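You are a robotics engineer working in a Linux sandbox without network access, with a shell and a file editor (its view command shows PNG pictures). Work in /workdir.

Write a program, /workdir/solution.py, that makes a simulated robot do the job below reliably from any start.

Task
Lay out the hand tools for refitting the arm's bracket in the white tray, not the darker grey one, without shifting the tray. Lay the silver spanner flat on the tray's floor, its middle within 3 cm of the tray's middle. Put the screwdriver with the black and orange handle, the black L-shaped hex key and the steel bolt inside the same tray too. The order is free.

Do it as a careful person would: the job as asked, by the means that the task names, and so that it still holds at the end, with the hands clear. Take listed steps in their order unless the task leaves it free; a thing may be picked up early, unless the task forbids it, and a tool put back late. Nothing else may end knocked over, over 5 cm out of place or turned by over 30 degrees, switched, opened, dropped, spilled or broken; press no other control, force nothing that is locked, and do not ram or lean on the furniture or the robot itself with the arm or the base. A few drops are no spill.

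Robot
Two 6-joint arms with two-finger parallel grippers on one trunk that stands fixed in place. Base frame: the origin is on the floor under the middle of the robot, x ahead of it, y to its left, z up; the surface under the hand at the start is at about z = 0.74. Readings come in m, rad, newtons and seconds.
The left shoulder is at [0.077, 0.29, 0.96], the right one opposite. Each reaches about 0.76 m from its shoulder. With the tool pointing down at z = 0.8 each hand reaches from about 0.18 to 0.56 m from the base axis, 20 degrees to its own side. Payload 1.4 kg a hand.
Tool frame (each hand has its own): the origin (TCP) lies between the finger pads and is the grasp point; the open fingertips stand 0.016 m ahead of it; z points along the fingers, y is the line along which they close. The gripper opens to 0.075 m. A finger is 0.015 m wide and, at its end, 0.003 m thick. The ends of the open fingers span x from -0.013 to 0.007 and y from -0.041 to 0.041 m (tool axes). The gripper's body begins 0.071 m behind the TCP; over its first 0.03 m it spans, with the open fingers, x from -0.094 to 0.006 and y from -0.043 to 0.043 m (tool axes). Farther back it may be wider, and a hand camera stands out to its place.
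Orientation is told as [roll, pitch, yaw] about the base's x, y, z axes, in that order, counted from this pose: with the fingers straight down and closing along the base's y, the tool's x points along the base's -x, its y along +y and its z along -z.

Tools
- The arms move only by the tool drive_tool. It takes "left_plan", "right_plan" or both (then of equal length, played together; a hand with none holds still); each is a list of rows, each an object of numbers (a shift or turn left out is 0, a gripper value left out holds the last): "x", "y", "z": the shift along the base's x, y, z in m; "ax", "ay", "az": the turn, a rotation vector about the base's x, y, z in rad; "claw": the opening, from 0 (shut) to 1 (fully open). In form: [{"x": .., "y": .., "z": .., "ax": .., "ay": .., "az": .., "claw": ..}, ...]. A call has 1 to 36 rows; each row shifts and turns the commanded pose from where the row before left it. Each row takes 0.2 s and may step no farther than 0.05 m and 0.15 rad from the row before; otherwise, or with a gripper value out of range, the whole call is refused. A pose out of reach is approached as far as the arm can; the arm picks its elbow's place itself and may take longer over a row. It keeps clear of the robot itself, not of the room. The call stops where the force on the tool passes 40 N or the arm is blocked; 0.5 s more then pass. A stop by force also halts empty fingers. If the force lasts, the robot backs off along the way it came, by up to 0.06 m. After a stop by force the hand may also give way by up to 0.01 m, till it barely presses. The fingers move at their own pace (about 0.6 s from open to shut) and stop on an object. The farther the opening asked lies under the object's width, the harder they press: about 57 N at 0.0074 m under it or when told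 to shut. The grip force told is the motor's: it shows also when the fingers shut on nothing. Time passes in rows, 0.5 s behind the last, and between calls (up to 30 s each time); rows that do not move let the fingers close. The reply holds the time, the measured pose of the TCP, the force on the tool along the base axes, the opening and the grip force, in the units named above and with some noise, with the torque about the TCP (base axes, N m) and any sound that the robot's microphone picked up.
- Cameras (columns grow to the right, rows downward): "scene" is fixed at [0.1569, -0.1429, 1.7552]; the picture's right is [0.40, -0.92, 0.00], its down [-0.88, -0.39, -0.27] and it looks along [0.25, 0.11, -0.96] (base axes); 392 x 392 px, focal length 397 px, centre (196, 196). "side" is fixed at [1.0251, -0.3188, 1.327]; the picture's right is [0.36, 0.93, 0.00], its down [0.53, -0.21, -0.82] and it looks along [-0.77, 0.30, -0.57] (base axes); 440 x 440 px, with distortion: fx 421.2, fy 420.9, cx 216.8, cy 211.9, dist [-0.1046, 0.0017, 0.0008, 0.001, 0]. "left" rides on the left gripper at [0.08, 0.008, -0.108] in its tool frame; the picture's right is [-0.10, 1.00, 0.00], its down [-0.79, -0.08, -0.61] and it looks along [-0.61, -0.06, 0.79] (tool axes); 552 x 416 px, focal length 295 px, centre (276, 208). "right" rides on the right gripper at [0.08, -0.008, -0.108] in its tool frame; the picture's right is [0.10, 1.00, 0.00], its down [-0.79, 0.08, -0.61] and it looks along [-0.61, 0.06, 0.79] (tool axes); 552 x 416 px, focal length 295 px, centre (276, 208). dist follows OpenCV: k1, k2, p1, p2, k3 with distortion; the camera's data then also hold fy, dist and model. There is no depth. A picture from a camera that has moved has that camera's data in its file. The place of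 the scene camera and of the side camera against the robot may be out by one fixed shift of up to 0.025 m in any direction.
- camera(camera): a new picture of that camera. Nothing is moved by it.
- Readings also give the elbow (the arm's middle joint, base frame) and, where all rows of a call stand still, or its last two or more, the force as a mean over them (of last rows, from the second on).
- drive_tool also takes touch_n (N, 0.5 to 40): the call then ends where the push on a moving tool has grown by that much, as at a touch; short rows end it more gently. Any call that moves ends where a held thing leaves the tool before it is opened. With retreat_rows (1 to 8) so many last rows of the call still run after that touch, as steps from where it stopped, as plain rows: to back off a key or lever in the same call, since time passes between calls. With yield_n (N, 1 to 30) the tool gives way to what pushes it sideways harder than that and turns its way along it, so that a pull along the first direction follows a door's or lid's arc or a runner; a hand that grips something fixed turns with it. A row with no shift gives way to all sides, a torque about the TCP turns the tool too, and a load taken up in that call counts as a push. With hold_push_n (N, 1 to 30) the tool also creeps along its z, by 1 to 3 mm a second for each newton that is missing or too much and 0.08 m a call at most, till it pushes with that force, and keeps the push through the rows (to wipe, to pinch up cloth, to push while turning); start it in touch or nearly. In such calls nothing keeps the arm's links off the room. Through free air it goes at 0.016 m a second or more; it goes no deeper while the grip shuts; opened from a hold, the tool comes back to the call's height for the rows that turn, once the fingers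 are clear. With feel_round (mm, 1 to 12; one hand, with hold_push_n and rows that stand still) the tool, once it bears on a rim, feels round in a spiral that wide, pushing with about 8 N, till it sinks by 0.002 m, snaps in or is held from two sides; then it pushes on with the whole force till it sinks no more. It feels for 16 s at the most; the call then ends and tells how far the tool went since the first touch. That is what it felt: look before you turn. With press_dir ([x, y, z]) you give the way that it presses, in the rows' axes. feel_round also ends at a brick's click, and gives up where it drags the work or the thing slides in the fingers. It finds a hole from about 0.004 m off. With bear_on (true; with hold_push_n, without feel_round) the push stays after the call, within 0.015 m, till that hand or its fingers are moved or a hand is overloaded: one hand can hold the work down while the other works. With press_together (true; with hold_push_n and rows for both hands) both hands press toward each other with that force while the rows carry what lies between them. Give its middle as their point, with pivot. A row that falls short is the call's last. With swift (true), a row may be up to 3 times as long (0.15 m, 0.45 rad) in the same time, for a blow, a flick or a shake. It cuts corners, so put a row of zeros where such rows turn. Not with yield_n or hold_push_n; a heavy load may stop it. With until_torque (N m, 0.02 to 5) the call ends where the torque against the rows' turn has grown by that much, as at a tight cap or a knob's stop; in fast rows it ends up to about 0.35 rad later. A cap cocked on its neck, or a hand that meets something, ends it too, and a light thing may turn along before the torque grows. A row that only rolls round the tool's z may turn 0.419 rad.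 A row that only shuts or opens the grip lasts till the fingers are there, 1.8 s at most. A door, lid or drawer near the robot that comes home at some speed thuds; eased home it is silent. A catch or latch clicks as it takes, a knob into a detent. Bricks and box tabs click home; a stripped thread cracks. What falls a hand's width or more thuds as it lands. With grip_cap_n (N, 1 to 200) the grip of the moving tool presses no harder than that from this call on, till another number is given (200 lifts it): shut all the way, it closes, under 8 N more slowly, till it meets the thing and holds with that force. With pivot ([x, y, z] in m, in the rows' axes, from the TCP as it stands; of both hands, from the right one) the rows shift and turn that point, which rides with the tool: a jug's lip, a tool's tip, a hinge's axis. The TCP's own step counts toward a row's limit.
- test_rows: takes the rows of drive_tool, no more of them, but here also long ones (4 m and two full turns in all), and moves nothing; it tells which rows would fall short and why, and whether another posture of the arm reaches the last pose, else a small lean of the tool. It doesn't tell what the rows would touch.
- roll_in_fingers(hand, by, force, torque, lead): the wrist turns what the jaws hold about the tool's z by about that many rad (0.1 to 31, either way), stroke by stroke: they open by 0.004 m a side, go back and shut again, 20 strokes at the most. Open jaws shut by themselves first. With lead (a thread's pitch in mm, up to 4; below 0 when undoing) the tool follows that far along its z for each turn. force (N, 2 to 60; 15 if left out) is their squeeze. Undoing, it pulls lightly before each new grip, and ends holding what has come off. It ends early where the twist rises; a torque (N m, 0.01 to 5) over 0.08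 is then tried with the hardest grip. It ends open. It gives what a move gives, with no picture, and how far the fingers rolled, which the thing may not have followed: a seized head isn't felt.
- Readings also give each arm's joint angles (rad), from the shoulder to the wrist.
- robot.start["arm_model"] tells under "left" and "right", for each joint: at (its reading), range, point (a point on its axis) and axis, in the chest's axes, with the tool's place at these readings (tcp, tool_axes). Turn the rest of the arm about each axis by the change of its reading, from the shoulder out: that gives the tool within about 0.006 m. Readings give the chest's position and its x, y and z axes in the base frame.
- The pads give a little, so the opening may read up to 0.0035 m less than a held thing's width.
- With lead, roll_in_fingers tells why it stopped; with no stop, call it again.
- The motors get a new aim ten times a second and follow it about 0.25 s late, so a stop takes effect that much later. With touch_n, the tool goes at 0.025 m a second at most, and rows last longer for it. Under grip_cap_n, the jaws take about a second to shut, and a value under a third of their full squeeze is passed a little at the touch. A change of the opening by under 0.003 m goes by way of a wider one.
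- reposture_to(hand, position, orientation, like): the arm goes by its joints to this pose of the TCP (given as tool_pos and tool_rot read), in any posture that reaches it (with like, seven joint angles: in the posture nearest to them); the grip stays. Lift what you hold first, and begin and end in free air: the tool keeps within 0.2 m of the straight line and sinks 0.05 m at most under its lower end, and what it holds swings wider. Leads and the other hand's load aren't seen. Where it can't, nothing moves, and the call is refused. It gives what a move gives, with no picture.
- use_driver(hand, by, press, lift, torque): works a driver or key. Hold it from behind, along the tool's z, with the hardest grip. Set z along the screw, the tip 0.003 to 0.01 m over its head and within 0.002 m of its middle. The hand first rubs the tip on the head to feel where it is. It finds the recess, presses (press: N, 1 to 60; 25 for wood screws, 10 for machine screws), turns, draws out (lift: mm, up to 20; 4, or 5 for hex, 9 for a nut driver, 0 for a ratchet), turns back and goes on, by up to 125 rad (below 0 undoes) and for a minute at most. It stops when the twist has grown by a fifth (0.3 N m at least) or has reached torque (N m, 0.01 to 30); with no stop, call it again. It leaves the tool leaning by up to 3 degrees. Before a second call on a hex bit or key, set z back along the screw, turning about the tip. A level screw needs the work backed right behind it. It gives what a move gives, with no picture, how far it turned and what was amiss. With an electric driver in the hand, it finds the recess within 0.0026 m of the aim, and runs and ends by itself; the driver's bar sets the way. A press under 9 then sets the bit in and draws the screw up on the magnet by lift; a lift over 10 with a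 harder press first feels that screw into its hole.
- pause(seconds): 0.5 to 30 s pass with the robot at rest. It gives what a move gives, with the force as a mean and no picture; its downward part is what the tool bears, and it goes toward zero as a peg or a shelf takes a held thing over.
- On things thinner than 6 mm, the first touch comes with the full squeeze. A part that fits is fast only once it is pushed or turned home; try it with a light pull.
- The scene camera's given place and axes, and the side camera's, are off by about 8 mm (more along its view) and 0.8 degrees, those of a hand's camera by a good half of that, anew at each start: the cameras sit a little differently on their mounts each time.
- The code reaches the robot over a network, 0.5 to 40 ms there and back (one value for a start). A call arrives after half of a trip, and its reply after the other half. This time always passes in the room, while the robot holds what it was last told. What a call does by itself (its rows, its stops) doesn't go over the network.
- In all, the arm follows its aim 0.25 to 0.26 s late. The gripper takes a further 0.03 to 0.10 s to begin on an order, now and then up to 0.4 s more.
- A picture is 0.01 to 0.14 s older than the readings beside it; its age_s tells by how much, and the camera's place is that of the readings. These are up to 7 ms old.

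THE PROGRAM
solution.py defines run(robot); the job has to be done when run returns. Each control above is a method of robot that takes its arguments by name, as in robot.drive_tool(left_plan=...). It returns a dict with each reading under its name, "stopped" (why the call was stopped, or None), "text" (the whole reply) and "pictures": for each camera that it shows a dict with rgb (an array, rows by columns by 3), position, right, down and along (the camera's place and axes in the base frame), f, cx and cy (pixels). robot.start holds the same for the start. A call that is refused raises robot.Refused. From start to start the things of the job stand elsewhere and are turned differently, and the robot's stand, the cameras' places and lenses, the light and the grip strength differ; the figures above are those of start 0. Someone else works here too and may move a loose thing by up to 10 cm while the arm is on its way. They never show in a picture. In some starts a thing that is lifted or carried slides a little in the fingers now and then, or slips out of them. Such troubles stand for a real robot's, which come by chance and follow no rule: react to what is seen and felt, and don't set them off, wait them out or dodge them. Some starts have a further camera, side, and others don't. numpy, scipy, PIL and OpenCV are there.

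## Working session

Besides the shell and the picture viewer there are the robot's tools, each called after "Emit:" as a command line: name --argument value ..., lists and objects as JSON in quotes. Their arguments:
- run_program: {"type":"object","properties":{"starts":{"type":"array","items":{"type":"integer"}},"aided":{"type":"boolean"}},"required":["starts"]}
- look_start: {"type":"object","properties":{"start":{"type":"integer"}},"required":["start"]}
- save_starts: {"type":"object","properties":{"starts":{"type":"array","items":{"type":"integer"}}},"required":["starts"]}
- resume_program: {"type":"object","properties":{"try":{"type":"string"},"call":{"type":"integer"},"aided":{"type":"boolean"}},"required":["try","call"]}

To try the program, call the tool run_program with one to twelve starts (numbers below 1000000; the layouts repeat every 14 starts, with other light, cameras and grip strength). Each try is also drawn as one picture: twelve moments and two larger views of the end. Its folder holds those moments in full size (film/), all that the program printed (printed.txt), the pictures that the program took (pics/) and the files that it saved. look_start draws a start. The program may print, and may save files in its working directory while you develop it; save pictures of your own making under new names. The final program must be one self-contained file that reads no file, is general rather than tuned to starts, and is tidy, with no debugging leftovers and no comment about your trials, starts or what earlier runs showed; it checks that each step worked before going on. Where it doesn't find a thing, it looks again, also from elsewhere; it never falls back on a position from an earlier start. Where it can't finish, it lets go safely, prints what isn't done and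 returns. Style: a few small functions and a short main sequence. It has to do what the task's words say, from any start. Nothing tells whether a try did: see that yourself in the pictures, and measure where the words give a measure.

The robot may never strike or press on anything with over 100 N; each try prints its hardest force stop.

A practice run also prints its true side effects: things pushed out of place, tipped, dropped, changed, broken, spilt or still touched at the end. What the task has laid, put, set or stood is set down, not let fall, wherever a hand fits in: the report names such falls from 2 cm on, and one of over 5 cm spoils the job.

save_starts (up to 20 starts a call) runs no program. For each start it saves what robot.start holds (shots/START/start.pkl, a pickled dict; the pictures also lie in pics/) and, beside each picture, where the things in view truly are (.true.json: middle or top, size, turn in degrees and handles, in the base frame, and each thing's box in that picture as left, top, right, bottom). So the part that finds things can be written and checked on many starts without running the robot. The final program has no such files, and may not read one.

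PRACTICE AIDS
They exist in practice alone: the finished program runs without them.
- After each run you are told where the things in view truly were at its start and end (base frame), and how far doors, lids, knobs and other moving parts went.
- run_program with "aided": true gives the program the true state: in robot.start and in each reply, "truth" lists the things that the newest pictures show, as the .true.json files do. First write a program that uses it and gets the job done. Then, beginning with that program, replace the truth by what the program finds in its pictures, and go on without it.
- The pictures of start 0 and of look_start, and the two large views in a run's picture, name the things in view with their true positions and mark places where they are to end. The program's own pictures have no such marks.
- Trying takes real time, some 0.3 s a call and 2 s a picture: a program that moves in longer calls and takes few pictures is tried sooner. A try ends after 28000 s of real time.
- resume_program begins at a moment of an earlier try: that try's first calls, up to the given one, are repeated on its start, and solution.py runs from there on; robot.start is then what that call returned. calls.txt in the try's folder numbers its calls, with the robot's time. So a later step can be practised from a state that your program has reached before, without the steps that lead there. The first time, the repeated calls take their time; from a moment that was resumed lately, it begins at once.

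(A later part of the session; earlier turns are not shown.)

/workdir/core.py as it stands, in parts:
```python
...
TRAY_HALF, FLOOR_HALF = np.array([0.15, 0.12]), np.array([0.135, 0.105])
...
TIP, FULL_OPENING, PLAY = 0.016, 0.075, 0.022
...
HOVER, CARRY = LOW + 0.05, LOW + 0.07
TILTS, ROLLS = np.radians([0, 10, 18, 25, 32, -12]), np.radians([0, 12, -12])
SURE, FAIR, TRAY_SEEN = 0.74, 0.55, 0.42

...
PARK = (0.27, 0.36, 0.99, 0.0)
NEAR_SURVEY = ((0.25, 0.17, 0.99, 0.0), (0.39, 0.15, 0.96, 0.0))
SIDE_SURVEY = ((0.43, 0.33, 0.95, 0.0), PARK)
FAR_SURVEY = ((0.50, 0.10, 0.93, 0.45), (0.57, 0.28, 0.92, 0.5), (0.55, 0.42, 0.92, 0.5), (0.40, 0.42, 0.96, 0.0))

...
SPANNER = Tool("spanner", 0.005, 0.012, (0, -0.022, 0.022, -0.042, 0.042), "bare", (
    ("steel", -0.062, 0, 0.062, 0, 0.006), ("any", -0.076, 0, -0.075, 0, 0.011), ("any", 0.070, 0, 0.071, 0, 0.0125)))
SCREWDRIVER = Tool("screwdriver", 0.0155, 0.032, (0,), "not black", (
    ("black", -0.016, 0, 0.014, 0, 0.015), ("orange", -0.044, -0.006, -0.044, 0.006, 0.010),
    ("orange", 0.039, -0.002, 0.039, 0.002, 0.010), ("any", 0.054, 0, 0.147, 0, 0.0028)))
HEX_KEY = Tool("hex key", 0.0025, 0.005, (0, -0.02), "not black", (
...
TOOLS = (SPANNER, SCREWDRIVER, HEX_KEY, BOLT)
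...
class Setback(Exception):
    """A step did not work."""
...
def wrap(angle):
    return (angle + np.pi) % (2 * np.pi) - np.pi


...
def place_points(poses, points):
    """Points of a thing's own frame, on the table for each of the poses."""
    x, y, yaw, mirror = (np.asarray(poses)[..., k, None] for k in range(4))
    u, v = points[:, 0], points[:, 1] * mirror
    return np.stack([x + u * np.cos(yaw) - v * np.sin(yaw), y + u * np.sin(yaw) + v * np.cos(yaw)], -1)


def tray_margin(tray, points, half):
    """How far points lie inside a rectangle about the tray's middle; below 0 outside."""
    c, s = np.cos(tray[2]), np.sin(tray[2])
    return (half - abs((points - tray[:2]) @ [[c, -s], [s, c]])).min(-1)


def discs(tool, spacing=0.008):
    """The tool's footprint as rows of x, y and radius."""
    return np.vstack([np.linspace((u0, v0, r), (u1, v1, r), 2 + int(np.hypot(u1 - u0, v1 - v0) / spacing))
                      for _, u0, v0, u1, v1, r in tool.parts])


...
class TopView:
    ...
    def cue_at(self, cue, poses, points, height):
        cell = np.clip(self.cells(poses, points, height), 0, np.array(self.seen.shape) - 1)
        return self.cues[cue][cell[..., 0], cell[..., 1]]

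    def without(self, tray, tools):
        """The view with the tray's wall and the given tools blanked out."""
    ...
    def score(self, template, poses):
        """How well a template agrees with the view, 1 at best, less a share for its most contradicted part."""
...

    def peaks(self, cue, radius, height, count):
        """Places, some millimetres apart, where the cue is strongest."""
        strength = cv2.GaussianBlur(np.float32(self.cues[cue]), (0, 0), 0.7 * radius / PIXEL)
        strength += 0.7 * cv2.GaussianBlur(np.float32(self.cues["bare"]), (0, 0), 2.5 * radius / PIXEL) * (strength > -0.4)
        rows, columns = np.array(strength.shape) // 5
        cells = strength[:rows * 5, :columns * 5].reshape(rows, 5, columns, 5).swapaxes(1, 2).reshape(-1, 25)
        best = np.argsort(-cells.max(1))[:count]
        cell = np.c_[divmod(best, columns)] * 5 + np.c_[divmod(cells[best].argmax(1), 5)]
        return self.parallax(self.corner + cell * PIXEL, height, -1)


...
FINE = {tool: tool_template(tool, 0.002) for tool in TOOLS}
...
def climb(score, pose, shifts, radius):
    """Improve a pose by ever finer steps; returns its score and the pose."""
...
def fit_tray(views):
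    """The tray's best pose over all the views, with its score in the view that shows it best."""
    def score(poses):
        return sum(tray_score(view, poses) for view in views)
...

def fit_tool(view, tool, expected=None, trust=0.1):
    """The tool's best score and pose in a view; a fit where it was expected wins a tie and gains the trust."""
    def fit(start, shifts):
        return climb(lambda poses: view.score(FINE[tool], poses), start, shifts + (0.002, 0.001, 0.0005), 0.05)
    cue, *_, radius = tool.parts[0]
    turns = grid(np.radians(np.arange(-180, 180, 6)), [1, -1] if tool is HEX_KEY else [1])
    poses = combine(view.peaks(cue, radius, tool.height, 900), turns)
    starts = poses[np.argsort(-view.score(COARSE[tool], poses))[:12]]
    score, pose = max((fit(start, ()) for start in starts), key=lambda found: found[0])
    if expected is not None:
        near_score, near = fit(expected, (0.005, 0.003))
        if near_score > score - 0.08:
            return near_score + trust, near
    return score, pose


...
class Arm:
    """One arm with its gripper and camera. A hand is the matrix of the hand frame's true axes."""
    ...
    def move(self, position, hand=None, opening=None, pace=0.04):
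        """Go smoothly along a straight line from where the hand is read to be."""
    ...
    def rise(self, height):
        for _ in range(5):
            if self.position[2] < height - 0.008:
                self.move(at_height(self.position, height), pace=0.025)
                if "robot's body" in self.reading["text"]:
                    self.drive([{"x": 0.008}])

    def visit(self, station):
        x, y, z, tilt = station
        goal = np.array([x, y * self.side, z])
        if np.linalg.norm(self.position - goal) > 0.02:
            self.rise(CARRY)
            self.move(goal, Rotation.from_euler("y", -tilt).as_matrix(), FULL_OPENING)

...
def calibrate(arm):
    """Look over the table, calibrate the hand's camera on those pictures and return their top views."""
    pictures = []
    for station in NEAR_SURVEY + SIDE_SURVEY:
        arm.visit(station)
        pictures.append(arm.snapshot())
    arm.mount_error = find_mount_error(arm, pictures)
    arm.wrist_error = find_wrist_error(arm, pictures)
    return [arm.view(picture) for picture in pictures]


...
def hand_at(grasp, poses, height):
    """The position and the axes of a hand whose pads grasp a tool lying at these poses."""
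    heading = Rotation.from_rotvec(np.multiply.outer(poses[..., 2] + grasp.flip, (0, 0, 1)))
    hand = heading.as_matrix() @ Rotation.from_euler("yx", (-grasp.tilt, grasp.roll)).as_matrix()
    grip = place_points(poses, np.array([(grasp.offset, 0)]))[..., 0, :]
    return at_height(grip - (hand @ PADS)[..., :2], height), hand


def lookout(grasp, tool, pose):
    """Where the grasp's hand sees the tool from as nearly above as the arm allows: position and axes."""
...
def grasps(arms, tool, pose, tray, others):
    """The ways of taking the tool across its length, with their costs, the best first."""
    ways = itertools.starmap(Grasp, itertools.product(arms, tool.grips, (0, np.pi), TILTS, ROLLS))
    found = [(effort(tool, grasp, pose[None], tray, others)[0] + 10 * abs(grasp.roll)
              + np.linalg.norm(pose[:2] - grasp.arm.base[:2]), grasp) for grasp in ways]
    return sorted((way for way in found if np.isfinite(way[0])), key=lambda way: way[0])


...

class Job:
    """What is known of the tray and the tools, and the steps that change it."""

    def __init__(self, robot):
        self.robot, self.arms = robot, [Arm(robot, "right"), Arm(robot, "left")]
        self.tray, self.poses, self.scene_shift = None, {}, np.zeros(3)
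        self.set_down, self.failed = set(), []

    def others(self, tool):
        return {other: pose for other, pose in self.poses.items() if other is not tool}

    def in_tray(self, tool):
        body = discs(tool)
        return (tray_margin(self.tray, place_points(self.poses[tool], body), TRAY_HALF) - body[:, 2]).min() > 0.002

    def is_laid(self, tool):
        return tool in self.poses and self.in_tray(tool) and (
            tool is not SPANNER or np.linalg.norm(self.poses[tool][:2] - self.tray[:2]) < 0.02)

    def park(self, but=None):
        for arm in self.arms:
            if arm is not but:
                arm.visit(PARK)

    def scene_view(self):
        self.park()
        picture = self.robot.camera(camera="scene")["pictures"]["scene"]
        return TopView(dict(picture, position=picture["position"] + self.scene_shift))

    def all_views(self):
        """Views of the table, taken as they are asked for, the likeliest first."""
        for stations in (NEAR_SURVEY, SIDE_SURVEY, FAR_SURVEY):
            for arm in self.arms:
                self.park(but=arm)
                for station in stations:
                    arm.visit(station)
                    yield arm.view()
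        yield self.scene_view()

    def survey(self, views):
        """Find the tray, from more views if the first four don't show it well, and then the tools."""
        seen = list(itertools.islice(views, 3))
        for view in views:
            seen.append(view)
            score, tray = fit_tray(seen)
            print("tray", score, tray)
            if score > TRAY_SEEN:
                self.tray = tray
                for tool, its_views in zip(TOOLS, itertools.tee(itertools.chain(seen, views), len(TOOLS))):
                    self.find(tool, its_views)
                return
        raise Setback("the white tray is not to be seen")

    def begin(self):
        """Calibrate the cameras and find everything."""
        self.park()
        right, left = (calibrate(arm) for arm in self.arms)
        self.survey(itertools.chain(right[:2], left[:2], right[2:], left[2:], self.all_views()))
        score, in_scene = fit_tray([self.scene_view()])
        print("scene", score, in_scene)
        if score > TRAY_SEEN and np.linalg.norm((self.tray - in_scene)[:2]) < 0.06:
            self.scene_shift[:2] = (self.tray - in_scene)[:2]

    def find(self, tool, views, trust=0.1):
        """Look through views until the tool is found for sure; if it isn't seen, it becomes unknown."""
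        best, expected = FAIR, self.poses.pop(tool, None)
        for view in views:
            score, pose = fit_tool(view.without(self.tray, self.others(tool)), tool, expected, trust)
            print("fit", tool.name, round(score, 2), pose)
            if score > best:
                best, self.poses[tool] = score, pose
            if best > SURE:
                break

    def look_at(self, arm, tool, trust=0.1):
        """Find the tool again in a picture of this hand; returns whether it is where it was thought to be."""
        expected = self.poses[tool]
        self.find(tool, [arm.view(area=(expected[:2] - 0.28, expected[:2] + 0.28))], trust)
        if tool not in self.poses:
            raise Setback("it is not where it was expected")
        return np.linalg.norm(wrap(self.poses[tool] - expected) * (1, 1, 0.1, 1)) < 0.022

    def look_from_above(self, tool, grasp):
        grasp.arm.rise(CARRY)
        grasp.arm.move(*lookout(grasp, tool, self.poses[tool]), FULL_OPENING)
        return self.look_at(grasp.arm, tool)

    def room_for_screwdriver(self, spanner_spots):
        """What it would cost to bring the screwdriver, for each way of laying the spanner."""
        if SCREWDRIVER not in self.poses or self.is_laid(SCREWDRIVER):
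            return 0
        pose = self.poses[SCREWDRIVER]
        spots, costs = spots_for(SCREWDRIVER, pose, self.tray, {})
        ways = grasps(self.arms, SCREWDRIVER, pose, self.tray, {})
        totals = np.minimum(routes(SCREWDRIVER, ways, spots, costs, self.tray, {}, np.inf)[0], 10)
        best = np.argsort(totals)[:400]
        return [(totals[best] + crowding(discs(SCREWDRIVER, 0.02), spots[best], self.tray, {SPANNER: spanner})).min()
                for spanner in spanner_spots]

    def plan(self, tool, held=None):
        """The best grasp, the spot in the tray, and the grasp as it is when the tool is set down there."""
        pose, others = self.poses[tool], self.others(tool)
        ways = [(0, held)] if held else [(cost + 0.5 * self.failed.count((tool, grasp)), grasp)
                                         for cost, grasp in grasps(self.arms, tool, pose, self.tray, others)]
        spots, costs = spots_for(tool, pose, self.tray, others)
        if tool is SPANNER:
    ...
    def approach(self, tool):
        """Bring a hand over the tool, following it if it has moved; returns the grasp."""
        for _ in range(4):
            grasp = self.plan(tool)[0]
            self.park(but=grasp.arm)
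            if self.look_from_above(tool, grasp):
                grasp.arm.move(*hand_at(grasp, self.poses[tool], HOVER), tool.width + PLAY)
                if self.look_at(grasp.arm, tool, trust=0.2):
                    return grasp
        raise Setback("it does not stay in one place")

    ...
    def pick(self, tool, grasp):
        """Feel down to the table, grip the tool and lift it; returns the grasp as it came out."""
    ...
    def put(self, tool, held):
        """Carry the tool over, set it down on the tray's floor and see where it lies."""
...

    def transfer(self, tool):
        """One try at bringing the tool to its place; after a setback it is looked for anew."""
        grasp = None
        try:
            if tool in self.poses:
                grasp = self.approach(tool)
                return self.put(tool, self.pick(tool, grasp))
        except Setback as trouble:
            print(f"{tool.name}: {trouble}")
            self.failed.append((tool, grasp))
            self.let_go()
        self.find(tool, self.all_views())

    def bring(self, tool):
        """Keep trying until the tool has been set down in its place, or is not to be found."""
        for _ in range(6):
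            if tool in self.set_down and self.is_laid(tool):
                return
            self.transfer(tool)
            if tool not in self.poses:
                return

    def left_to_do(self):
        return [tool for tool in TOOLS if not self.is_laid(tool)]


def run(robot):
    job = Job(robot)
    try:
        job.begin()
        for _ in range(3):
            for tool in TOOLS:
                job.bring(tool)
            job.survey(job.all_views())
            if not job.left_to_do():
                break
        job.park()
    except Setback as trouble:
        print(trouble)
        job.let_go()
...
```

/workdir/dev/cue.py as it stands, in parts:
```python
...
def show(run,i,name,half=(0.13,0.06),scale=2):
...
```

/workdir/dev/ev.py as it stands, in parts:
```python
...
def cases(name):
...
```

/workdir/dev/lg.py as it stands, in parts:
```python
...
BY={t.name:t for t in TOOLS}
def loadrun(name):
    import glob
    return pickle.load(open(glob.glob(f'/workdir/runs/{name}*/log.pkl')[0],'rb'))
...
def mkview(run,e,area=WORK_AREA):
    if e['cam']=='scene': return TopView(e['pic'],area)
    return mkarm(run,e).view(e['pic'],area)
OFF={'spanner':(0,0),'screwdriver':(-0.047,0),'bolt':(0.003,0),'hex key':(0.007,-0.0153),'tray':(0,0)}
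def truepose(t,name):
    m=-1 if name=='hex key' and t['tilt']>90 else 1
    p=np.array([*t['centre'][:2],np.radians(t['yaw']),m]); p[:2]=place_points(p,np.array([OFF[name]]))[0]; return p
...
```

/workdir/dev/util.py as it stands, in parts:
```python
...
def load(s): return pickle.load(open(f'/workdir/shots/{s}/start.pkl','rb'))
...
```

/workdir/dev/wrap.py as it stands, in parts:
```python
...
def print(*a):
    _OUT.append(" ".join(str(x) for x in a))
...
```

View /workdir/dev/m2.png

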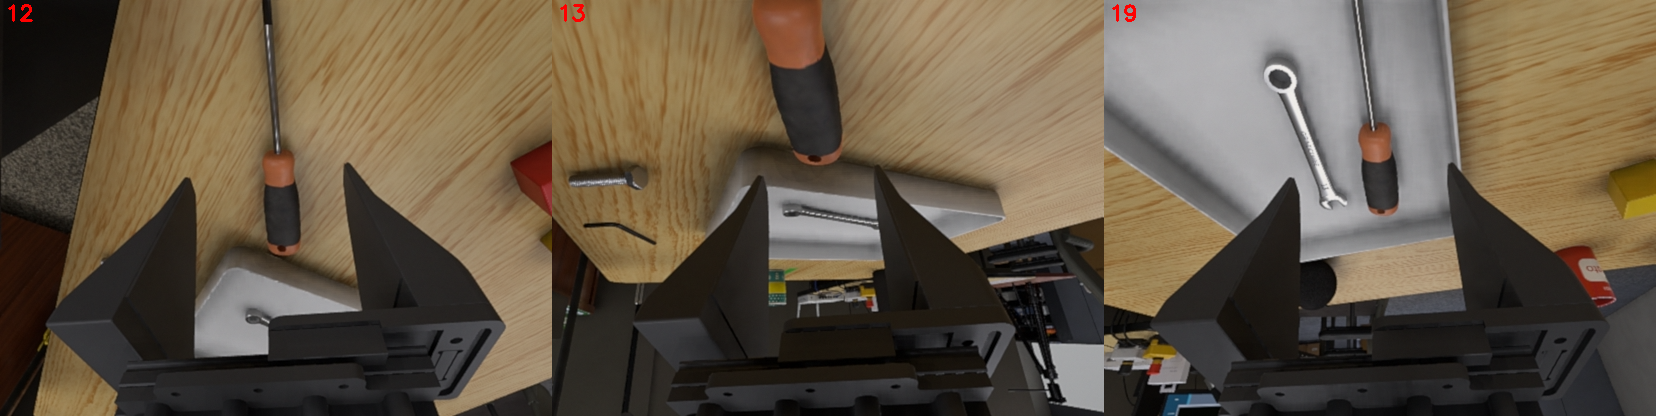

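View /workdir/dev/m1.png

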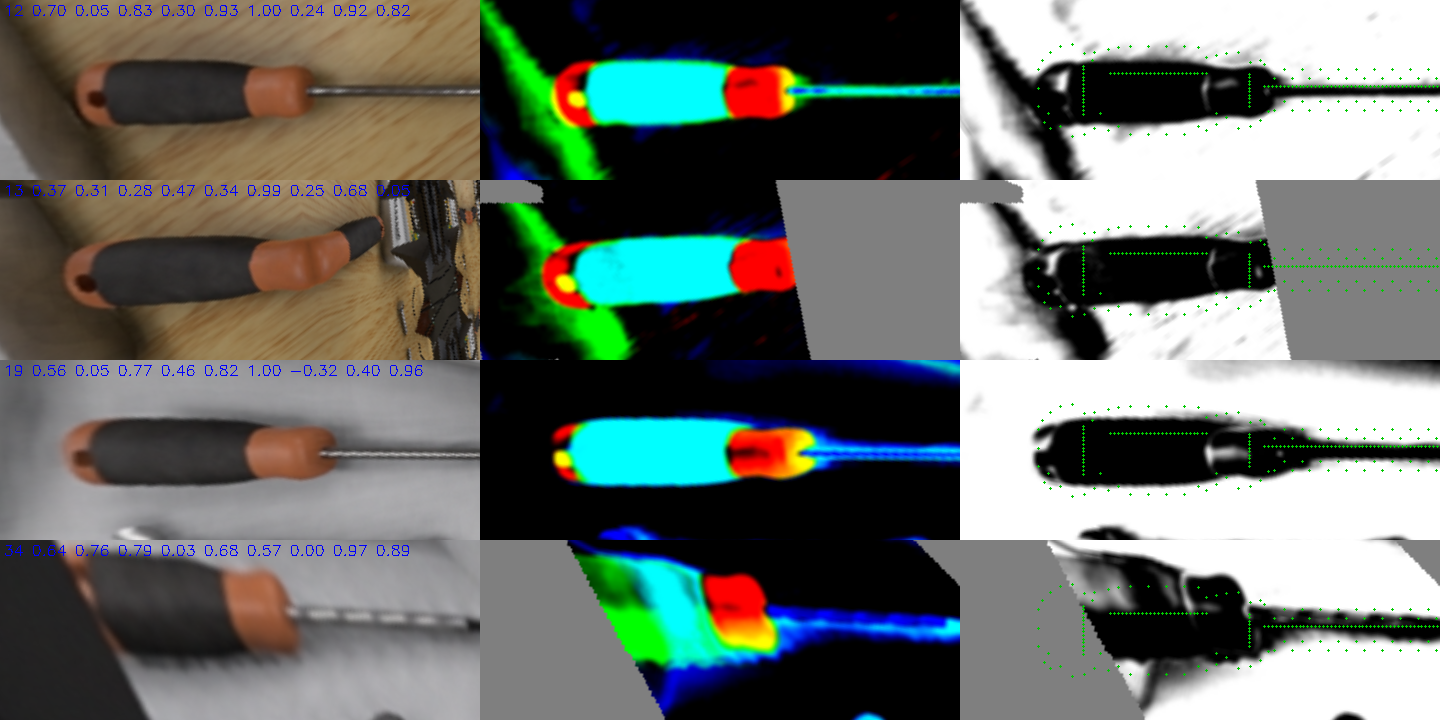

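```bash
cd /workdir/dev && cat > band.py <<'E'
from lg import *
import glob
acc=[]
for d in sorted(glob.glob('/workdir/runs/01[023]_*')):
    run=loadrun(d.split('/')[-1]+'/'[:0]) if False else pickle.load(open(d+'/log.pkl','rb')); k=0
    for e in run['log'][:40]:
        if e['cam']=='scene' or 'screwdriver' not in e['truth']: continue
        p=truepose(e['truth']['screwdriver'],'screwdriver')
        if np.linalg.norm(p[:2]-e['pic']['position'][:2])>0.2: continue
        v=mkview(run,e,(p[:2]-.2,p[:2]+.2))
        sc,q=climb(lambda q:v.score(FINE[SCREWDRIVER],q),p,(0.005,0.003,0.002,0.001,0.0005),0.05)
        if sc<0.55: continue
        u=np.arange(-0.07,0.08,0.002); pts=np.c_[u,0*u]
        along=(q-p)[:2]@[np.cos(p[2]),np.sin(p[2])]
        q2=q.copy(); q2[:2]-=along*np.array([np.cos(p[2]),np.sin(p[2])])
        acc.append([v.cue_at(c,q2,pts,0.027) for c in('black','orange')]+[v.cue_at(c,q,pts,0.027) for c in('black','orange')]+[np.full(len(u),along)])
a=np.array(acc); print(len(a),'along',a[:,4,0].mean(),a[:,4,0].std())
for i,x in enumerate(u): print('%.3f'%x,a[:,:4,i].mean(0).round(2))
E
OMP_NUM_THREADS=1 python3 band.py
```

```text
93 along -0.002785186022873267 0.006641231947814939
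-0.070 [-0.69 -0.77 -0.67 -0.73]
-0.068 [-0.69 -0.76 -0.66 -0.74]
-0.066 [-0.66 -0.72 -0.66 -0.7 ]
-0.064 [-0.65 -0.71 -0.64 -0.63]
-0.062 [-0.61 -0.59 -0.64 -0.59]
-0.060 [-0.6  -0.38 -0.66 -0.53]
-0.058 [-0.58 -0.2  -0.67 -0.45]
-0.056 [-0.63  0.03 -0.71 -0.37]
-0.054 [-0.67  0.33 -0.69 -0.24]
-0.052 [-0.68  0.54 -0.69 -0.05]
-0.050 [-0.66  0.67 -0.73  0.25]
-0.048 [-0.54  0.73 -0.78  0.64]
-0.046 [-0.33  0.71 -0.81  0.87]
-0.044 [-0.13  0.65 -0.81  0.91]
-0.042 [ 0.13  0.54 -0.36  0.9 ]
-0.040 [0.25 0.29 0.   0.89]
-0.038 [0.44 0.04 0.18 0.75]
-0.036 [ 0.62 -0.22  0.36  0.31]
-0.034 [ 0.7  -0.5   0.61 -0.24]
-0.032 [ 0.8  -0.67  0.81 -0.48]
-0.030 [ 0.84 -0.76  0.85 -0.65]
-0.028 [ 0.86 -0.78  0.89 -0.84]
-0.026 [ 0.87 -0.81  0.92 -0.93]
-0.024 [ 0.88 -0.84  0.95 -0.96]
-0.022 [ 0.89 -0.87  0.96 -0.97]
-0.020 [ 0.9  -0.9   0.96 -0.97]
-0.018 [ 0.91 -0.9   0.96 -0.97]
-0.016 [ 0.92 -0.9   0.96 -0.97]
-0.014 [ 0.92 -0.91  0.96 -0.97]
-0.012 [ 0.94 -0.94  0.96 -0.97]
-0.010 [ 0.95 -0.95  0.98 -0.98]
-0.008 [ 0.96 -0.96  0.98 -0.98]
-0.006 [ 0.96 -0.96  0.98 -0.98]
-0.004 [ 0.97 -0.97  0.98 -0.98]
-0.002 [ 0.98 -0.98  0.98 -0.98]
0.000 [ 0.98 -0.98  0.98 -0.98]
0.002 [ 0.98 -0.98  0.98 -0.98]
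0.004 [ 0.99 -0.99  0.99 -0.99]
0.006 [ 0.99 -1.    0.99 -0.99]
0.008 [ 1.   -1.    0.99 -0.99]
0.010 [ 1.   -1.    0.99 -1.  ]
0.012 [ 0.99 -1.    0.99 -1.  ]
0.014 [ 1. -1.  1. -1.]
0.016 [ 0.97 -0.97  1.   -1.  ]
0.018 [ 0.86 -0.88  0.99 -1.  ]
0.020 [ 0.7  -0.74  1.   -1.  ]
0.022 [ 0.28 -0.42  1.   -1.  ]
0.024 [-0.27  0.01  0.86 -0.91]
0.026 [-0.53  0.41  0.4  -0.52]
0.028 [-0.61  0.54 -0.24  0.07]
0.030 [-0.67  0.61 -0.57  0.44]
0.032 [-0.73  0.68 -0.84  0.69]
0.034 [-0.8   0.71 -0.98  0.88]
0.036 [-0.87  0.78 -0.99  0.93]
0.038 [-0.9   0.8  -0.99  0.91]
0.040 [-0.87  0.77 -0.99  0.93]
0.042 [-0.81  0.62 -0.98  0.94]
0.044 [-0.7   0.4  -0.97  0.92]
0.046 [-0.58  0.18 -0.93  0.72]
0.048 [-0.46  0.04 -0.78  0.39]
0.050 [-0.3  -0.13 -0.58  0.16]
0.052 [-0.28 -0.41 -0.4  -0.02]
0.054 [-0.35 -0.61 -0.3  -0.18]
0.056 [-0.3  -0.71 -0.23 -0.43]
0.058 [-0.25 -0.77 -0.1  -0.66]
0.060 [-0.27 -0.85 -0.12 -0.84]
0.062 [-0.31 -0.91 -0.14 -0.92]
0.064 [-0.31 -0.92 -0.17 -0.99]
0.066 [-0.32 -0.92 -0.18 -1.  ]
0.068 [-0.28 -0.91 -0.22 -1.  ]
0.070 [-0.28 -0.92 -0.25 -1.  ]
0.072 [-0.24 -0.93 -0.23 -0.99]
0.074 [-0.24 -0.94 -0.24 -0.99]
0.076 [-0.21 -0.98 -0.24 -0.99]
0.078 [-0.23 -0.98 -0.23 -0.99]
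0.080 [-0.25 -0.98 -0.22 -0.99]
```

```bash
cd /workdir && cp core.py dev/core_v4.py && python3 - <<'E'
s=open('core.py').read()
def rep(a,b,cnt=1):
    global s
    assert s.count(a)==cnt,(s.count(a),a)
    s=s.replace(a,b)
rep('''    ("black", -0.016, 0, 0.014, 0, 0.015), ("orange", -0.044, -0.006, -0.044, 0.006, 0.010),
    ("orange", 0.039, -0.002, 0.039, 0.002, 0.010), ("any", 0.054, 0, 0.147, 0, 0.0028)))''',
'''    ("black", -0.024, 0, 0.008, 0, 0.015), ("orange", -0.048, -0.004, -0.048, 0.004, 0.007),
    ("orange", 0.036, -0.002, 0.036, 0.002, 0.011), ("any", 0.054, 0, 0.147, 0, 0.0028)))''')
rep('''NEAR_SURVEY = ((0.25, 0.17, 0.99, 0.0), (0.39, 0.15, 0.96, 0.0))
SIDE_SURVEY = ((0.43, 0.33, 0.95, 0.0), PARK)
''','''NEAR_SURVEY = ((0.25, 0.17, 0.99, 0.0), (0.39, 0.15, 0.96, 0.0), (0.43, 0.33, 0.95, 0.0), PARK)
''')
rep('for station in NEAR_SURVEY + SIDE_SURVEY:','for station in NEAR_SURVEY:')
rep('SURE, FAIR, TRAY_SEEN = 0.74, 0.55, 0.42','SURE, CONFIRMED, FAIR, TRAY_SEEN = 0.74, 0.65, 0.55, 0.42')
rep('''    def peaks(self, cue''','''    def hidden(self, template, pose):
        """The share of a template that the view doesn't show."""
        return sum(weight * (self.cue_at(cue, pose, points, height) == 0).mean() for cue, points, height, weight in template)

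    def peaks(self, cue''')
rep('''def fit_tool(view, tool, expected=None, trust=0.1):
    """The tool's best score and pose in a view; a fit where it was expected wins a tie and gains the trust."""''',
'''def fit_tool(view, tool, expected=None):
    """The tool's best score and pose in a view. A fit where it was expected gets the benefit of the doubt."""''')
rep('''        if near_score > score - 0.08:
            return near_score + trust, near
''','''        if score < max(FAIR, near_score + 0.08):
            return near_score + 0.1 + 0.5 * view.hidden(FINE[tool], expected), near
''')
a=s.index('class Job:'); b=s.index('    def room_for_screwdriver')
s=s[:a]+'''class Job:
    """What is known of the tray and the tools, and the steps that change it."""

    def __init__(self, robot):
        self.arms = [Arm(robot, "right"), Arm(robot, "left")]
        self.tray, self.poses = None, {}
        self.set_down, self.failed = set(), []

    def others(self, tool):
        return {other: pose for other, pose in self.poses.items() if other is not tool}

    def in_tray(self, tool):
        body = discs(tool)
        return (tray_margin(self.tray, place_points(self.poses[tool], body), TRAY_HALF) - body[:, 2]).min() > 0.002

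    def is_laid(self, tool):
        return tool in self.poses and self.in_tray(tool) and (
            tool is not SPANNER or np.linalg.norm(self.poses[tool][:2] - self.tray[:2]) < 0.02)

    def park(self, but=None):
        for arm in self.arms:
            if arm is not but:
                arm.visit(PARK)

    def look_round(self, stations):
        """Top views from both hands at these stations."""
        views = []
        for arm in self.arms:
            self.park(but=arm)
            for station in stations:
                arm.visit(station)
                views.append(arm.view())
        return views

    def look_at(self, arm, tool, expected):
        """The tool's score and pose in a new picture of this hand."""
        view = arm.view(area=(expected[:2] - 0.28, expected[:2] + 0.28))
        score, pose = fit_tool(view.without(self.tray, self.others(tool)), tool, expected)
        print("look", tool.name, round(score, 2), pose)
        return score, pose

    def go_over(self, tool, pose, grasp):
        self.park(but=grasp.arm)
        grasp.arm.rise(CARRY)
        grasp.arm.move(*lookout(grasp, tool, pose), FULL_OPENING)

    def look_closer(self, tool, pose):
        """The score and pose of a doubtful find when seen from above; a place out of reach scores nothing."""
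        for _, grasp in grasps(self.arms, tool, pose, self.tray, {})[:1]:
            self.go_over(tool, pose, grasp)
            return self.look_at(grasp.arm, tool, pose)
        return 0, pose

    def find(self, tool, views):
        """Look for the tool in these views; if it isn't found, its place becomes unknown."""
        expected, finds = self.poses.pop(tool, None), []
        for view in views:
            finds.append(fit_tool(view.without(self.tray, self.others(tool)), tool, expected))
            print("fit", tool.name, round(finds[-1][0], 2), finds[-1][1])
        for score, pose in sorted(finds, key=lambda found: -found[0])[:4]:
            if FAIR < score < SURE:
                score, pose = self.look_closer(tool, pose)
            if score > CONFIRMED:
                self.poses[tool] = pose
                return

    def survey(self, views=None):
        """Find the tray and the tools; what the near views don't show is looked for from farther out."""
        views = views or self.look_round(NEAR_SURVEY)
        if fit_tray(views)[0] < TRAY_SEEN:
            views += self.look_round(FAR_SURVEY)
        score, tray = fit_tray(views)
        print("tray", score, tray)
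        if score < TRAY_SEEN:
            raise Setback("the white tray is not to be seen")
        self.tray = tray
        for tool in TOOLS:
            self.find(tool, views)
        missing = [tool for tool in TOOLS if tool not in self.poses]
        views = self.look_round(FAR_SURVEY) if missing else []
        for tool in missing:
            self.find(tool, views)

    def begin(self):
        """Calibrate the cameras and find everything."""
        self.park()
        self.survey([view for arm in self.arms for view in calibrate(arm)])

    def still_there(self, arm, tool):
        """Update the tool's pose from this hand's view; returns whether it is where it was thought to be."""
        expected = self.poses[tool]
        score, pose = self.look_at(arm, tool, expected)
        if score < FAIR:
            raise Setback("it is not where it was expected")
        self.poses[tool] = pose
        return np.linalg.norm(wrap(pose - expected) * (1, 1, 0.1, 1)) < 0.022

'''+s[b:]
rep('''            self.park(but=grasp.arm)
            if self.look_from_above(tool, grasp):
                grasp.arm.move(*hand_at(grasp, self.poses[tool], HOVER), tool.width + PLAY)
                if self.look_at(grasp.arm, tool, trust=0.2):
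''','''            self.go_over(tool, self.poses[tool], grasp)
            if self.still_there(grasp.arm, tool):
                grasp.arm.move(*hand_at(grasp, self.poses[tool], HOVER), tool.width + PLAY)
                if self.still_there(grasp.arm, tool):
''')
rep('''        self.look_from_above(tool, grasp)

    def let_go''','''        self.go_over(tool, spot, grasp)
        self.still_there(arm, tool)

    def let_go''')
a=s.index('    def transfer(self'); 
s=s[:a]+'''    def transfer(self, tool):
        """One try at bringing the tool to its place; after a setback everything is looked for anew."""
        grasp = None
        try:
            grasp = self.approach(tool)
            self.put(tool, self.pick(tool, grasp))
        except Setback as trouble:
            print(f"{tool.name}: {trouble}")
            self.failed.append((tool, grasp))
            self.let_go()
            self.survey()

    def bring(self, tool):
        """Keep trying until the tool has been set down in its place, or is not to be found."""
        for _ in range(6):
            if tool not in self.poses or (tool in self.set_down and self.is_laid(tool)):
                return
            self.transfer(tool)

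    def left_to_do(self):
        return [tool for tool in TOOLS if not self.is_laid(tool)]


def run(robot):
    job = Job(robot)
    try:
        job.begin()
        for _ in range(3):
            for tool in TOOLS:
                job.bring(tool)
            job.survey()
            if not job.left_to_do():
                break
        job.park()
    except Setback as trouble:
        print(trouble)
        job.let_go()
    print("not done:", [tool.name for tool in job.left_to_do()])
'''
open('core.py','w').write(s)
E
cat dev/ev.py
```

```text
# offline perception test: true score/error and best false score per picture and tool
from lg import *
import glob, core
from multiprocessing import Pool
def cases(name):
    run=loadrun(name); T={}; out=[]; seen=set()
    for i,e in enumerate(run['log']):
        T.update(e['truth'])
        if e['cam']=='scene' or len(T)<5: continue
        key=(e['cam'],tuple(np.round(e['pic']['position']/0.02).astype(int)),tuple(tuple(np.round(np.array(T[n]['centre'])/0.02).astype(int)) for n in BY))
        if key in seen: continue
        seen.add(key); out.append((i,dict(T)))
    return run,out
def job(name):
    run,cs=cases(name); res=[]
    for i,T in cs[:45]:
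        e=run['log'][i]; close=e['arm']['position'][2]<0.9
        P={n:truepose(T[n],n) for n in OFF}
        tcp=e['arm']['position']; near=min(BY,key=lambda n:np.linalg.norm(P[n][:2]-tcp[:2]-(tcp-e['pic']['position'])[:2]*0.3))
        v=mkview(run,e,(P[near][:2]-.28,P[near][:2]+.28) if close else WORK_AREA)
        for n in ([near] if close else BY):
            t=BY[n]; names=list(BY)
            oth={BY[m]:P[m] for m in BY if m!=n and (close or names.index(m)<names.index(n) or tray_margin(P['tray'],P[m][:2],TRAY_HALF)>0)}
            w=v.without(P['tray'],oth)
            rs,p=refit_tool(w,t,P[n]); sc=w.score(FINE[t],p)
            cell=np.clip(v.cells(p,discs(t),t.height),0,np.array(v.seen.shape)-1)
            vis=v.seen[cell[:,0],cell[:,1]].mean()
            fs,fp=fit_tool(w,t)
            far=np.linalg.norm(fp[:2]-P[n][:2])>0.025
            gs,gp=(fs,fp) if far else fit_tool(w.without(P['tray'],{t:p}),t)
            # refit at a wrong place: 4 cm to the side, as after a push
            ws=max(refit_tool(w,t,P[n]+(0.05*np.cos(P[n][2]+k),0.05*np.sin(P[n][2]+k),0,0))[0] for k in(1.57,-1.57))
            what='-'
            if gp is not None:
                what=min(BY,key=lambda m:gap_to_tools(gp[None,:2],{BY[m]:P[m]})[0])
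                if gap_to_tools(gp[None,:2],{BY[what]:P[what]})[0]>0.012:
                    m=tray_margin(P['tray'],gp[:2],TRAY_HALF); what='wall' if -0.02<m<0.03 else 'floor' if m>0 else 'other'
            d=p-P[n]; c,s=np.cos(p[2]),np.sin(p[2])
            res.append(dict(run=name,i=i,tool=n,close=close,low=tcp[2]<0.82,intray=tray_margin(P['tray'],P[n][:2],TRAY_HALF)>0,vis=vis,true=sc,refit=rs,wrong=ws,along=d[0]*c+d[1]*s,lat=-d[0]*s+d[1]*c,best=fs,bestfar=far,
                 bestyaw=0 if fp is None else abs(wrap(fp[2]-P[n][2])),false=gs,fp=gp,what=what))
    return res
def report(R):
    for n in BY:
        for tag,f in(('far table',lambda r:not r['close'] and not r['intray'] and r['vis']>.9),('far tray',lambda r:not r['close'] and r['intray'] and r['vis']>.9),('close table',lambda r:r['close'] and not r['intray'] and r['vis']>.4),('close tray',lambda r:r['close'] and r['intray'] and r['vis']>.4)):
            q=[r for r in R if r['tool']==n and f(r)]
            if q: print('%-12s%-12s n%3d true'%(n,tag,len(q)),np.percentile([r['true'] for r in q],[0,10,50]).round(2),'refit',np.percentile([r['refit'] for r in q],[0,10]).round(2),'wrongplace',np.percentile([r['wrong'] for r in q],[90,100]).round(2),'err90',(1000*np.percentile([[abs(r['along']),abs(r['lat'])] for r in q],90,axis=0)).round(),'wrong best',sum(r['bestfar'] for r in q),'flipped',sum(not r['bestfar'] and r['bestyaw']>.5 for r in q))
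        for w in sorted({r['what'] for r in R if r['tool']==n and r['what']!=n}):
            q=sorted([r for r in R if r['tool']==n and r['what']==w],key=lambda r:-r['false'])
            if q[0]['false']>.5: print('      false on %-12s'%w,' '.join('%.2f(%s:%d)'%(r['false'],r['run'].replace('_start','s'),r['i']) for r in q[:4]),'n>.55:',sum(r['false']>.55 for r in q))
if __name__=='__main__':
    cv2.setNumThreads(1)
    names=sorted(d.split('/')[-2] for a in sys.argv[1:] for d in glob.glob(f'/workdir/runs/{a}*/log.pkl'))
    with Pool(2) as p: R=sum(p.map(job,names,1),[])
    pickle.dump(R,open('ev.pkl','wb')); report(R)
```

```bash
cd /workdir/dev && cat > ev2.py <<'E'
# close looks: expected right (score?), tool moved (is it followed?), tool absent (is it refused?)
from ev import *
def job(name):
    run,cs=cases(name); res=[]; rng=np.random.default_rng(0)
    for i,T in cs[:45]:
        e=run['log'][i]; tcp=e['arm']['position']
        if tcp[2]>0.9: continue
        P={n:truepose(T[n],n) for n in OFF}
        n=min(BY,key=lambda n:np.linalg.norm(P[n][:2]-tcp[:2]-(tcp-e['pic']['position'])[:2]*0.3)); t=BY[n]
        v=mkview(run,e,(P[n][:2]-.28,P[n][:2]+.28)); oth={BY[m]:P[m] for m in BY if m!=n}
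        w=v.without(P['tray'],oth); s,p=fit_tool(w,t,P[n])
        a=rng.uniform(0,6.28); d=rng.uniform(.025,.06); ex=P[n]+(d*np.cos(a),d*np.sin(a),rng.normal()*.1,0)
        s2,p2=fit_tool(w,t,ex)
        err=lambda q:np.linalg.norm(wrap(q-P[n])*(1,1,.1,0))
        # a bolt or key expected where it is not
        others=[m for m in ('bolt','hex key') if np.linalg.norm(P[m][:2]-P[n][:2])>0.08]
        ab=[]
        for m in others:
            w2=v.without(P['tray'],{BY[k]:P[k] for k in BY if k!=n}); s3,p3=fit_tool(w2,BY[m],P[n]); ab.append((round(s3,2),m,n))
        res.append(dict(run=name,i=i,tool=n,low=tcp[2]<.83,s=s,e=err(p),s2=s2,e2=err(p2),hid=w.hidden(FINE[t],P[n]),hid2=w.hidden(FINE[t],ex),ab=ab))
    return res
if __name__=='__main__':
    cv2.setNumThreads(1)
    names=sorted(d.split('/')[-2] for a in sys.argv[1:] for d in glob.glob(f'/workdir/runs/{a}*/log.pkl'))
    with Pool(2) as p: R=sum(p.map(job,names,1),[])
    pickle.dump(R,open('ev2.pkl','wb'))
    for n in BY:
        for low in (0,1):
            q=[r for r in R if r['tool']==n and r['low']==low]
            print(n,'hover' if low else 'above',len(q),'score',np.percentile([r['s'] for r in q],[0,10,50]).round(2),'err',np.percentile([r['e'] for r in q],[50,90,100]).round(3),
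                  'moved: followed',sum(r['s2']>FAIR and r['e2']<.02 for r in q),'refused',sum(r['s2']<=FAIR for r in q),'WRONG',[(r['run'][4:],r['i'],round(r['s2'],2),round(r['e2'],3),round(r['hid2'],1)) for r in q if r['s2']>FAIR and r['e2']>=.02])
    print(sorted([a+(r['run'],r['i']) for r in R for a in r['ab']],reverse=True)[:12])
E
time OMP_NUM_THREADS=1 python3 ev2.py 010 012 013
```

```text
spanner above 34 score [0.76 0.84 0.94] err [0.005 0.009 0.013] moved: followed 28 refused 0 WRONG [('start2', 11, np.float32(0.75), np.float64(0.307), np.float64(0.3)), ('start3', 11, np.float32(0.75), np.float64(0.307), np.float64(0.3)), ('start11', 28, np.float32(0.66), np.float64(0.31), np.float64(0.2)), ('start8', 11, np.float32(0.75), np.float64(0.312), np.float64(0.2)), ('start9', 11, np.float32(0.82), np.float64(0.308), np.float64(0.3)), ('start13', 11, np.float32(0.7), np.float64(0.312), np.float64(0.3))]
spanner hover 25 score [0.76 0.79 0.83] err [0.005 0.012 0.018] moved: followed 19 refused 2 WRONG [('start11', 27, np.float64(0.63), np.float64(0.042), np.float64(0.3)), ('start12', 10, np.float32(0.56), np.float64(0.022), np.float64(0.4)), ('start12', 12, np.float32(0.65), np.float64(0.315), np.float64(0.0)), ('start12', 13, np.float32(0.66), np.float64(0.313), np.float64(0.5))]
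screwdriver above 43 score [0.23 0.58 0.87] err [0.007 0.019 0.024] moved: followed 32 refused 6 WRONG [('start7', 14, np.float32(0.7), np.float64(0.032), np.float64(0.6)), ('start7', 21, np.float32(0.79), np.float64(0.023), np.float64(0.7)), ('start11', 14, np.float64(0.77), np.float64(0.056), np.float64(0.9)), ('start13', 19, np.float32(0.55), np.float64(0.02), np.float64(0.3)), ('start7', 14, np.float32(0.86), np.float64(0.027), np.float64(0.9))]
screwdriver hover 24 score [0.62 0.72 0.82] err [0.005 0.015 0.017] moved: followed 17 refused 6 WRONG [('start8', 20, np.float64(0.67), np.float64(0.034), np.float64(0.5))]
hex key above 37 score [0.6  0.76 1.02] err [0.003 0.01  0.034] moved: followed 34 refused 0 WRONG [('start1', 20, np.float64(0.62), np.float64(0.057), np.float64(0.9)), ('start12', 27, np.float64(0.6), np.float64(0.047), np.float64(1.0)), ('start9', 15, np.float32(0.6), np.float64(0.194), np.float64(0.0))]
hex key hover 26 score [0.6  0.78 0.94] err [0.005 0.008 0.011] moved: followed 25 refused 0 WRONG [('start12', 28, np.float64(0.6), np.float64(0.037), np.float64(1.0))]
bolt above 38 score [0.6  0.74 0.88] err [0.008 0.019 0.197] moved: followed 34 refused 0 WRONG [('start3', 29, np.float32(0.6), np.float64(0.369), np.float64(0.9)), ('start10', 32, np.float32(0.6), np.float64(0.197), np.float64(0.1)), ('start7', 18, np.float32(0.67), np.float64(0.025), np.float64(0.0)), ('start7', 19, np.float64(0.81), np.float64(0.022), np.float64(0.0))]
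bolt hover 26 score [0.73 0.78 0.86] err [0.007 0.015 0.02 ] moved: followed 24 refused 1 WRONG [('start8', 34, np.float32(0.78), np.float64(0.314), np.float64(0.2))]
[(np.float64(0.84), 'bolt', 'spanner', '012_start11', 28), (np.float64(0.82), 'bolt', 'spanner', '012_start6', 11), (np.float32(0.79), 'bolt', 'spanner', '013_start10', 26), (np.float32(0.79), 'bolt', 'spanner', '013_start1', 26), (np.float32(0.79), 'bolt', 'spanner', '012_start5', 9), (np.float32(0.79), 'bolt', 'spanner', '012_start13', 11), (np.float64(0.78), 'bolt', 'spanner', '012_start8', 11), (np.float64(0.77), 'bolt', 'spanner', '013_start7', 11), (np.float32(0.77), 'bolt', 'spanner', '012_start8', 9), (np.float64(0.76), 'bolt', 'spanner', '012_start7', 11), (np.float32(0.76), 'bolt', 'spanner', '013_start13', 9), (np.float32(0.76), 'bolt', 'spanner', '012_start13', 9)]
real	3m6.799s
user	5m38.023s
sys	0m23.069s
```

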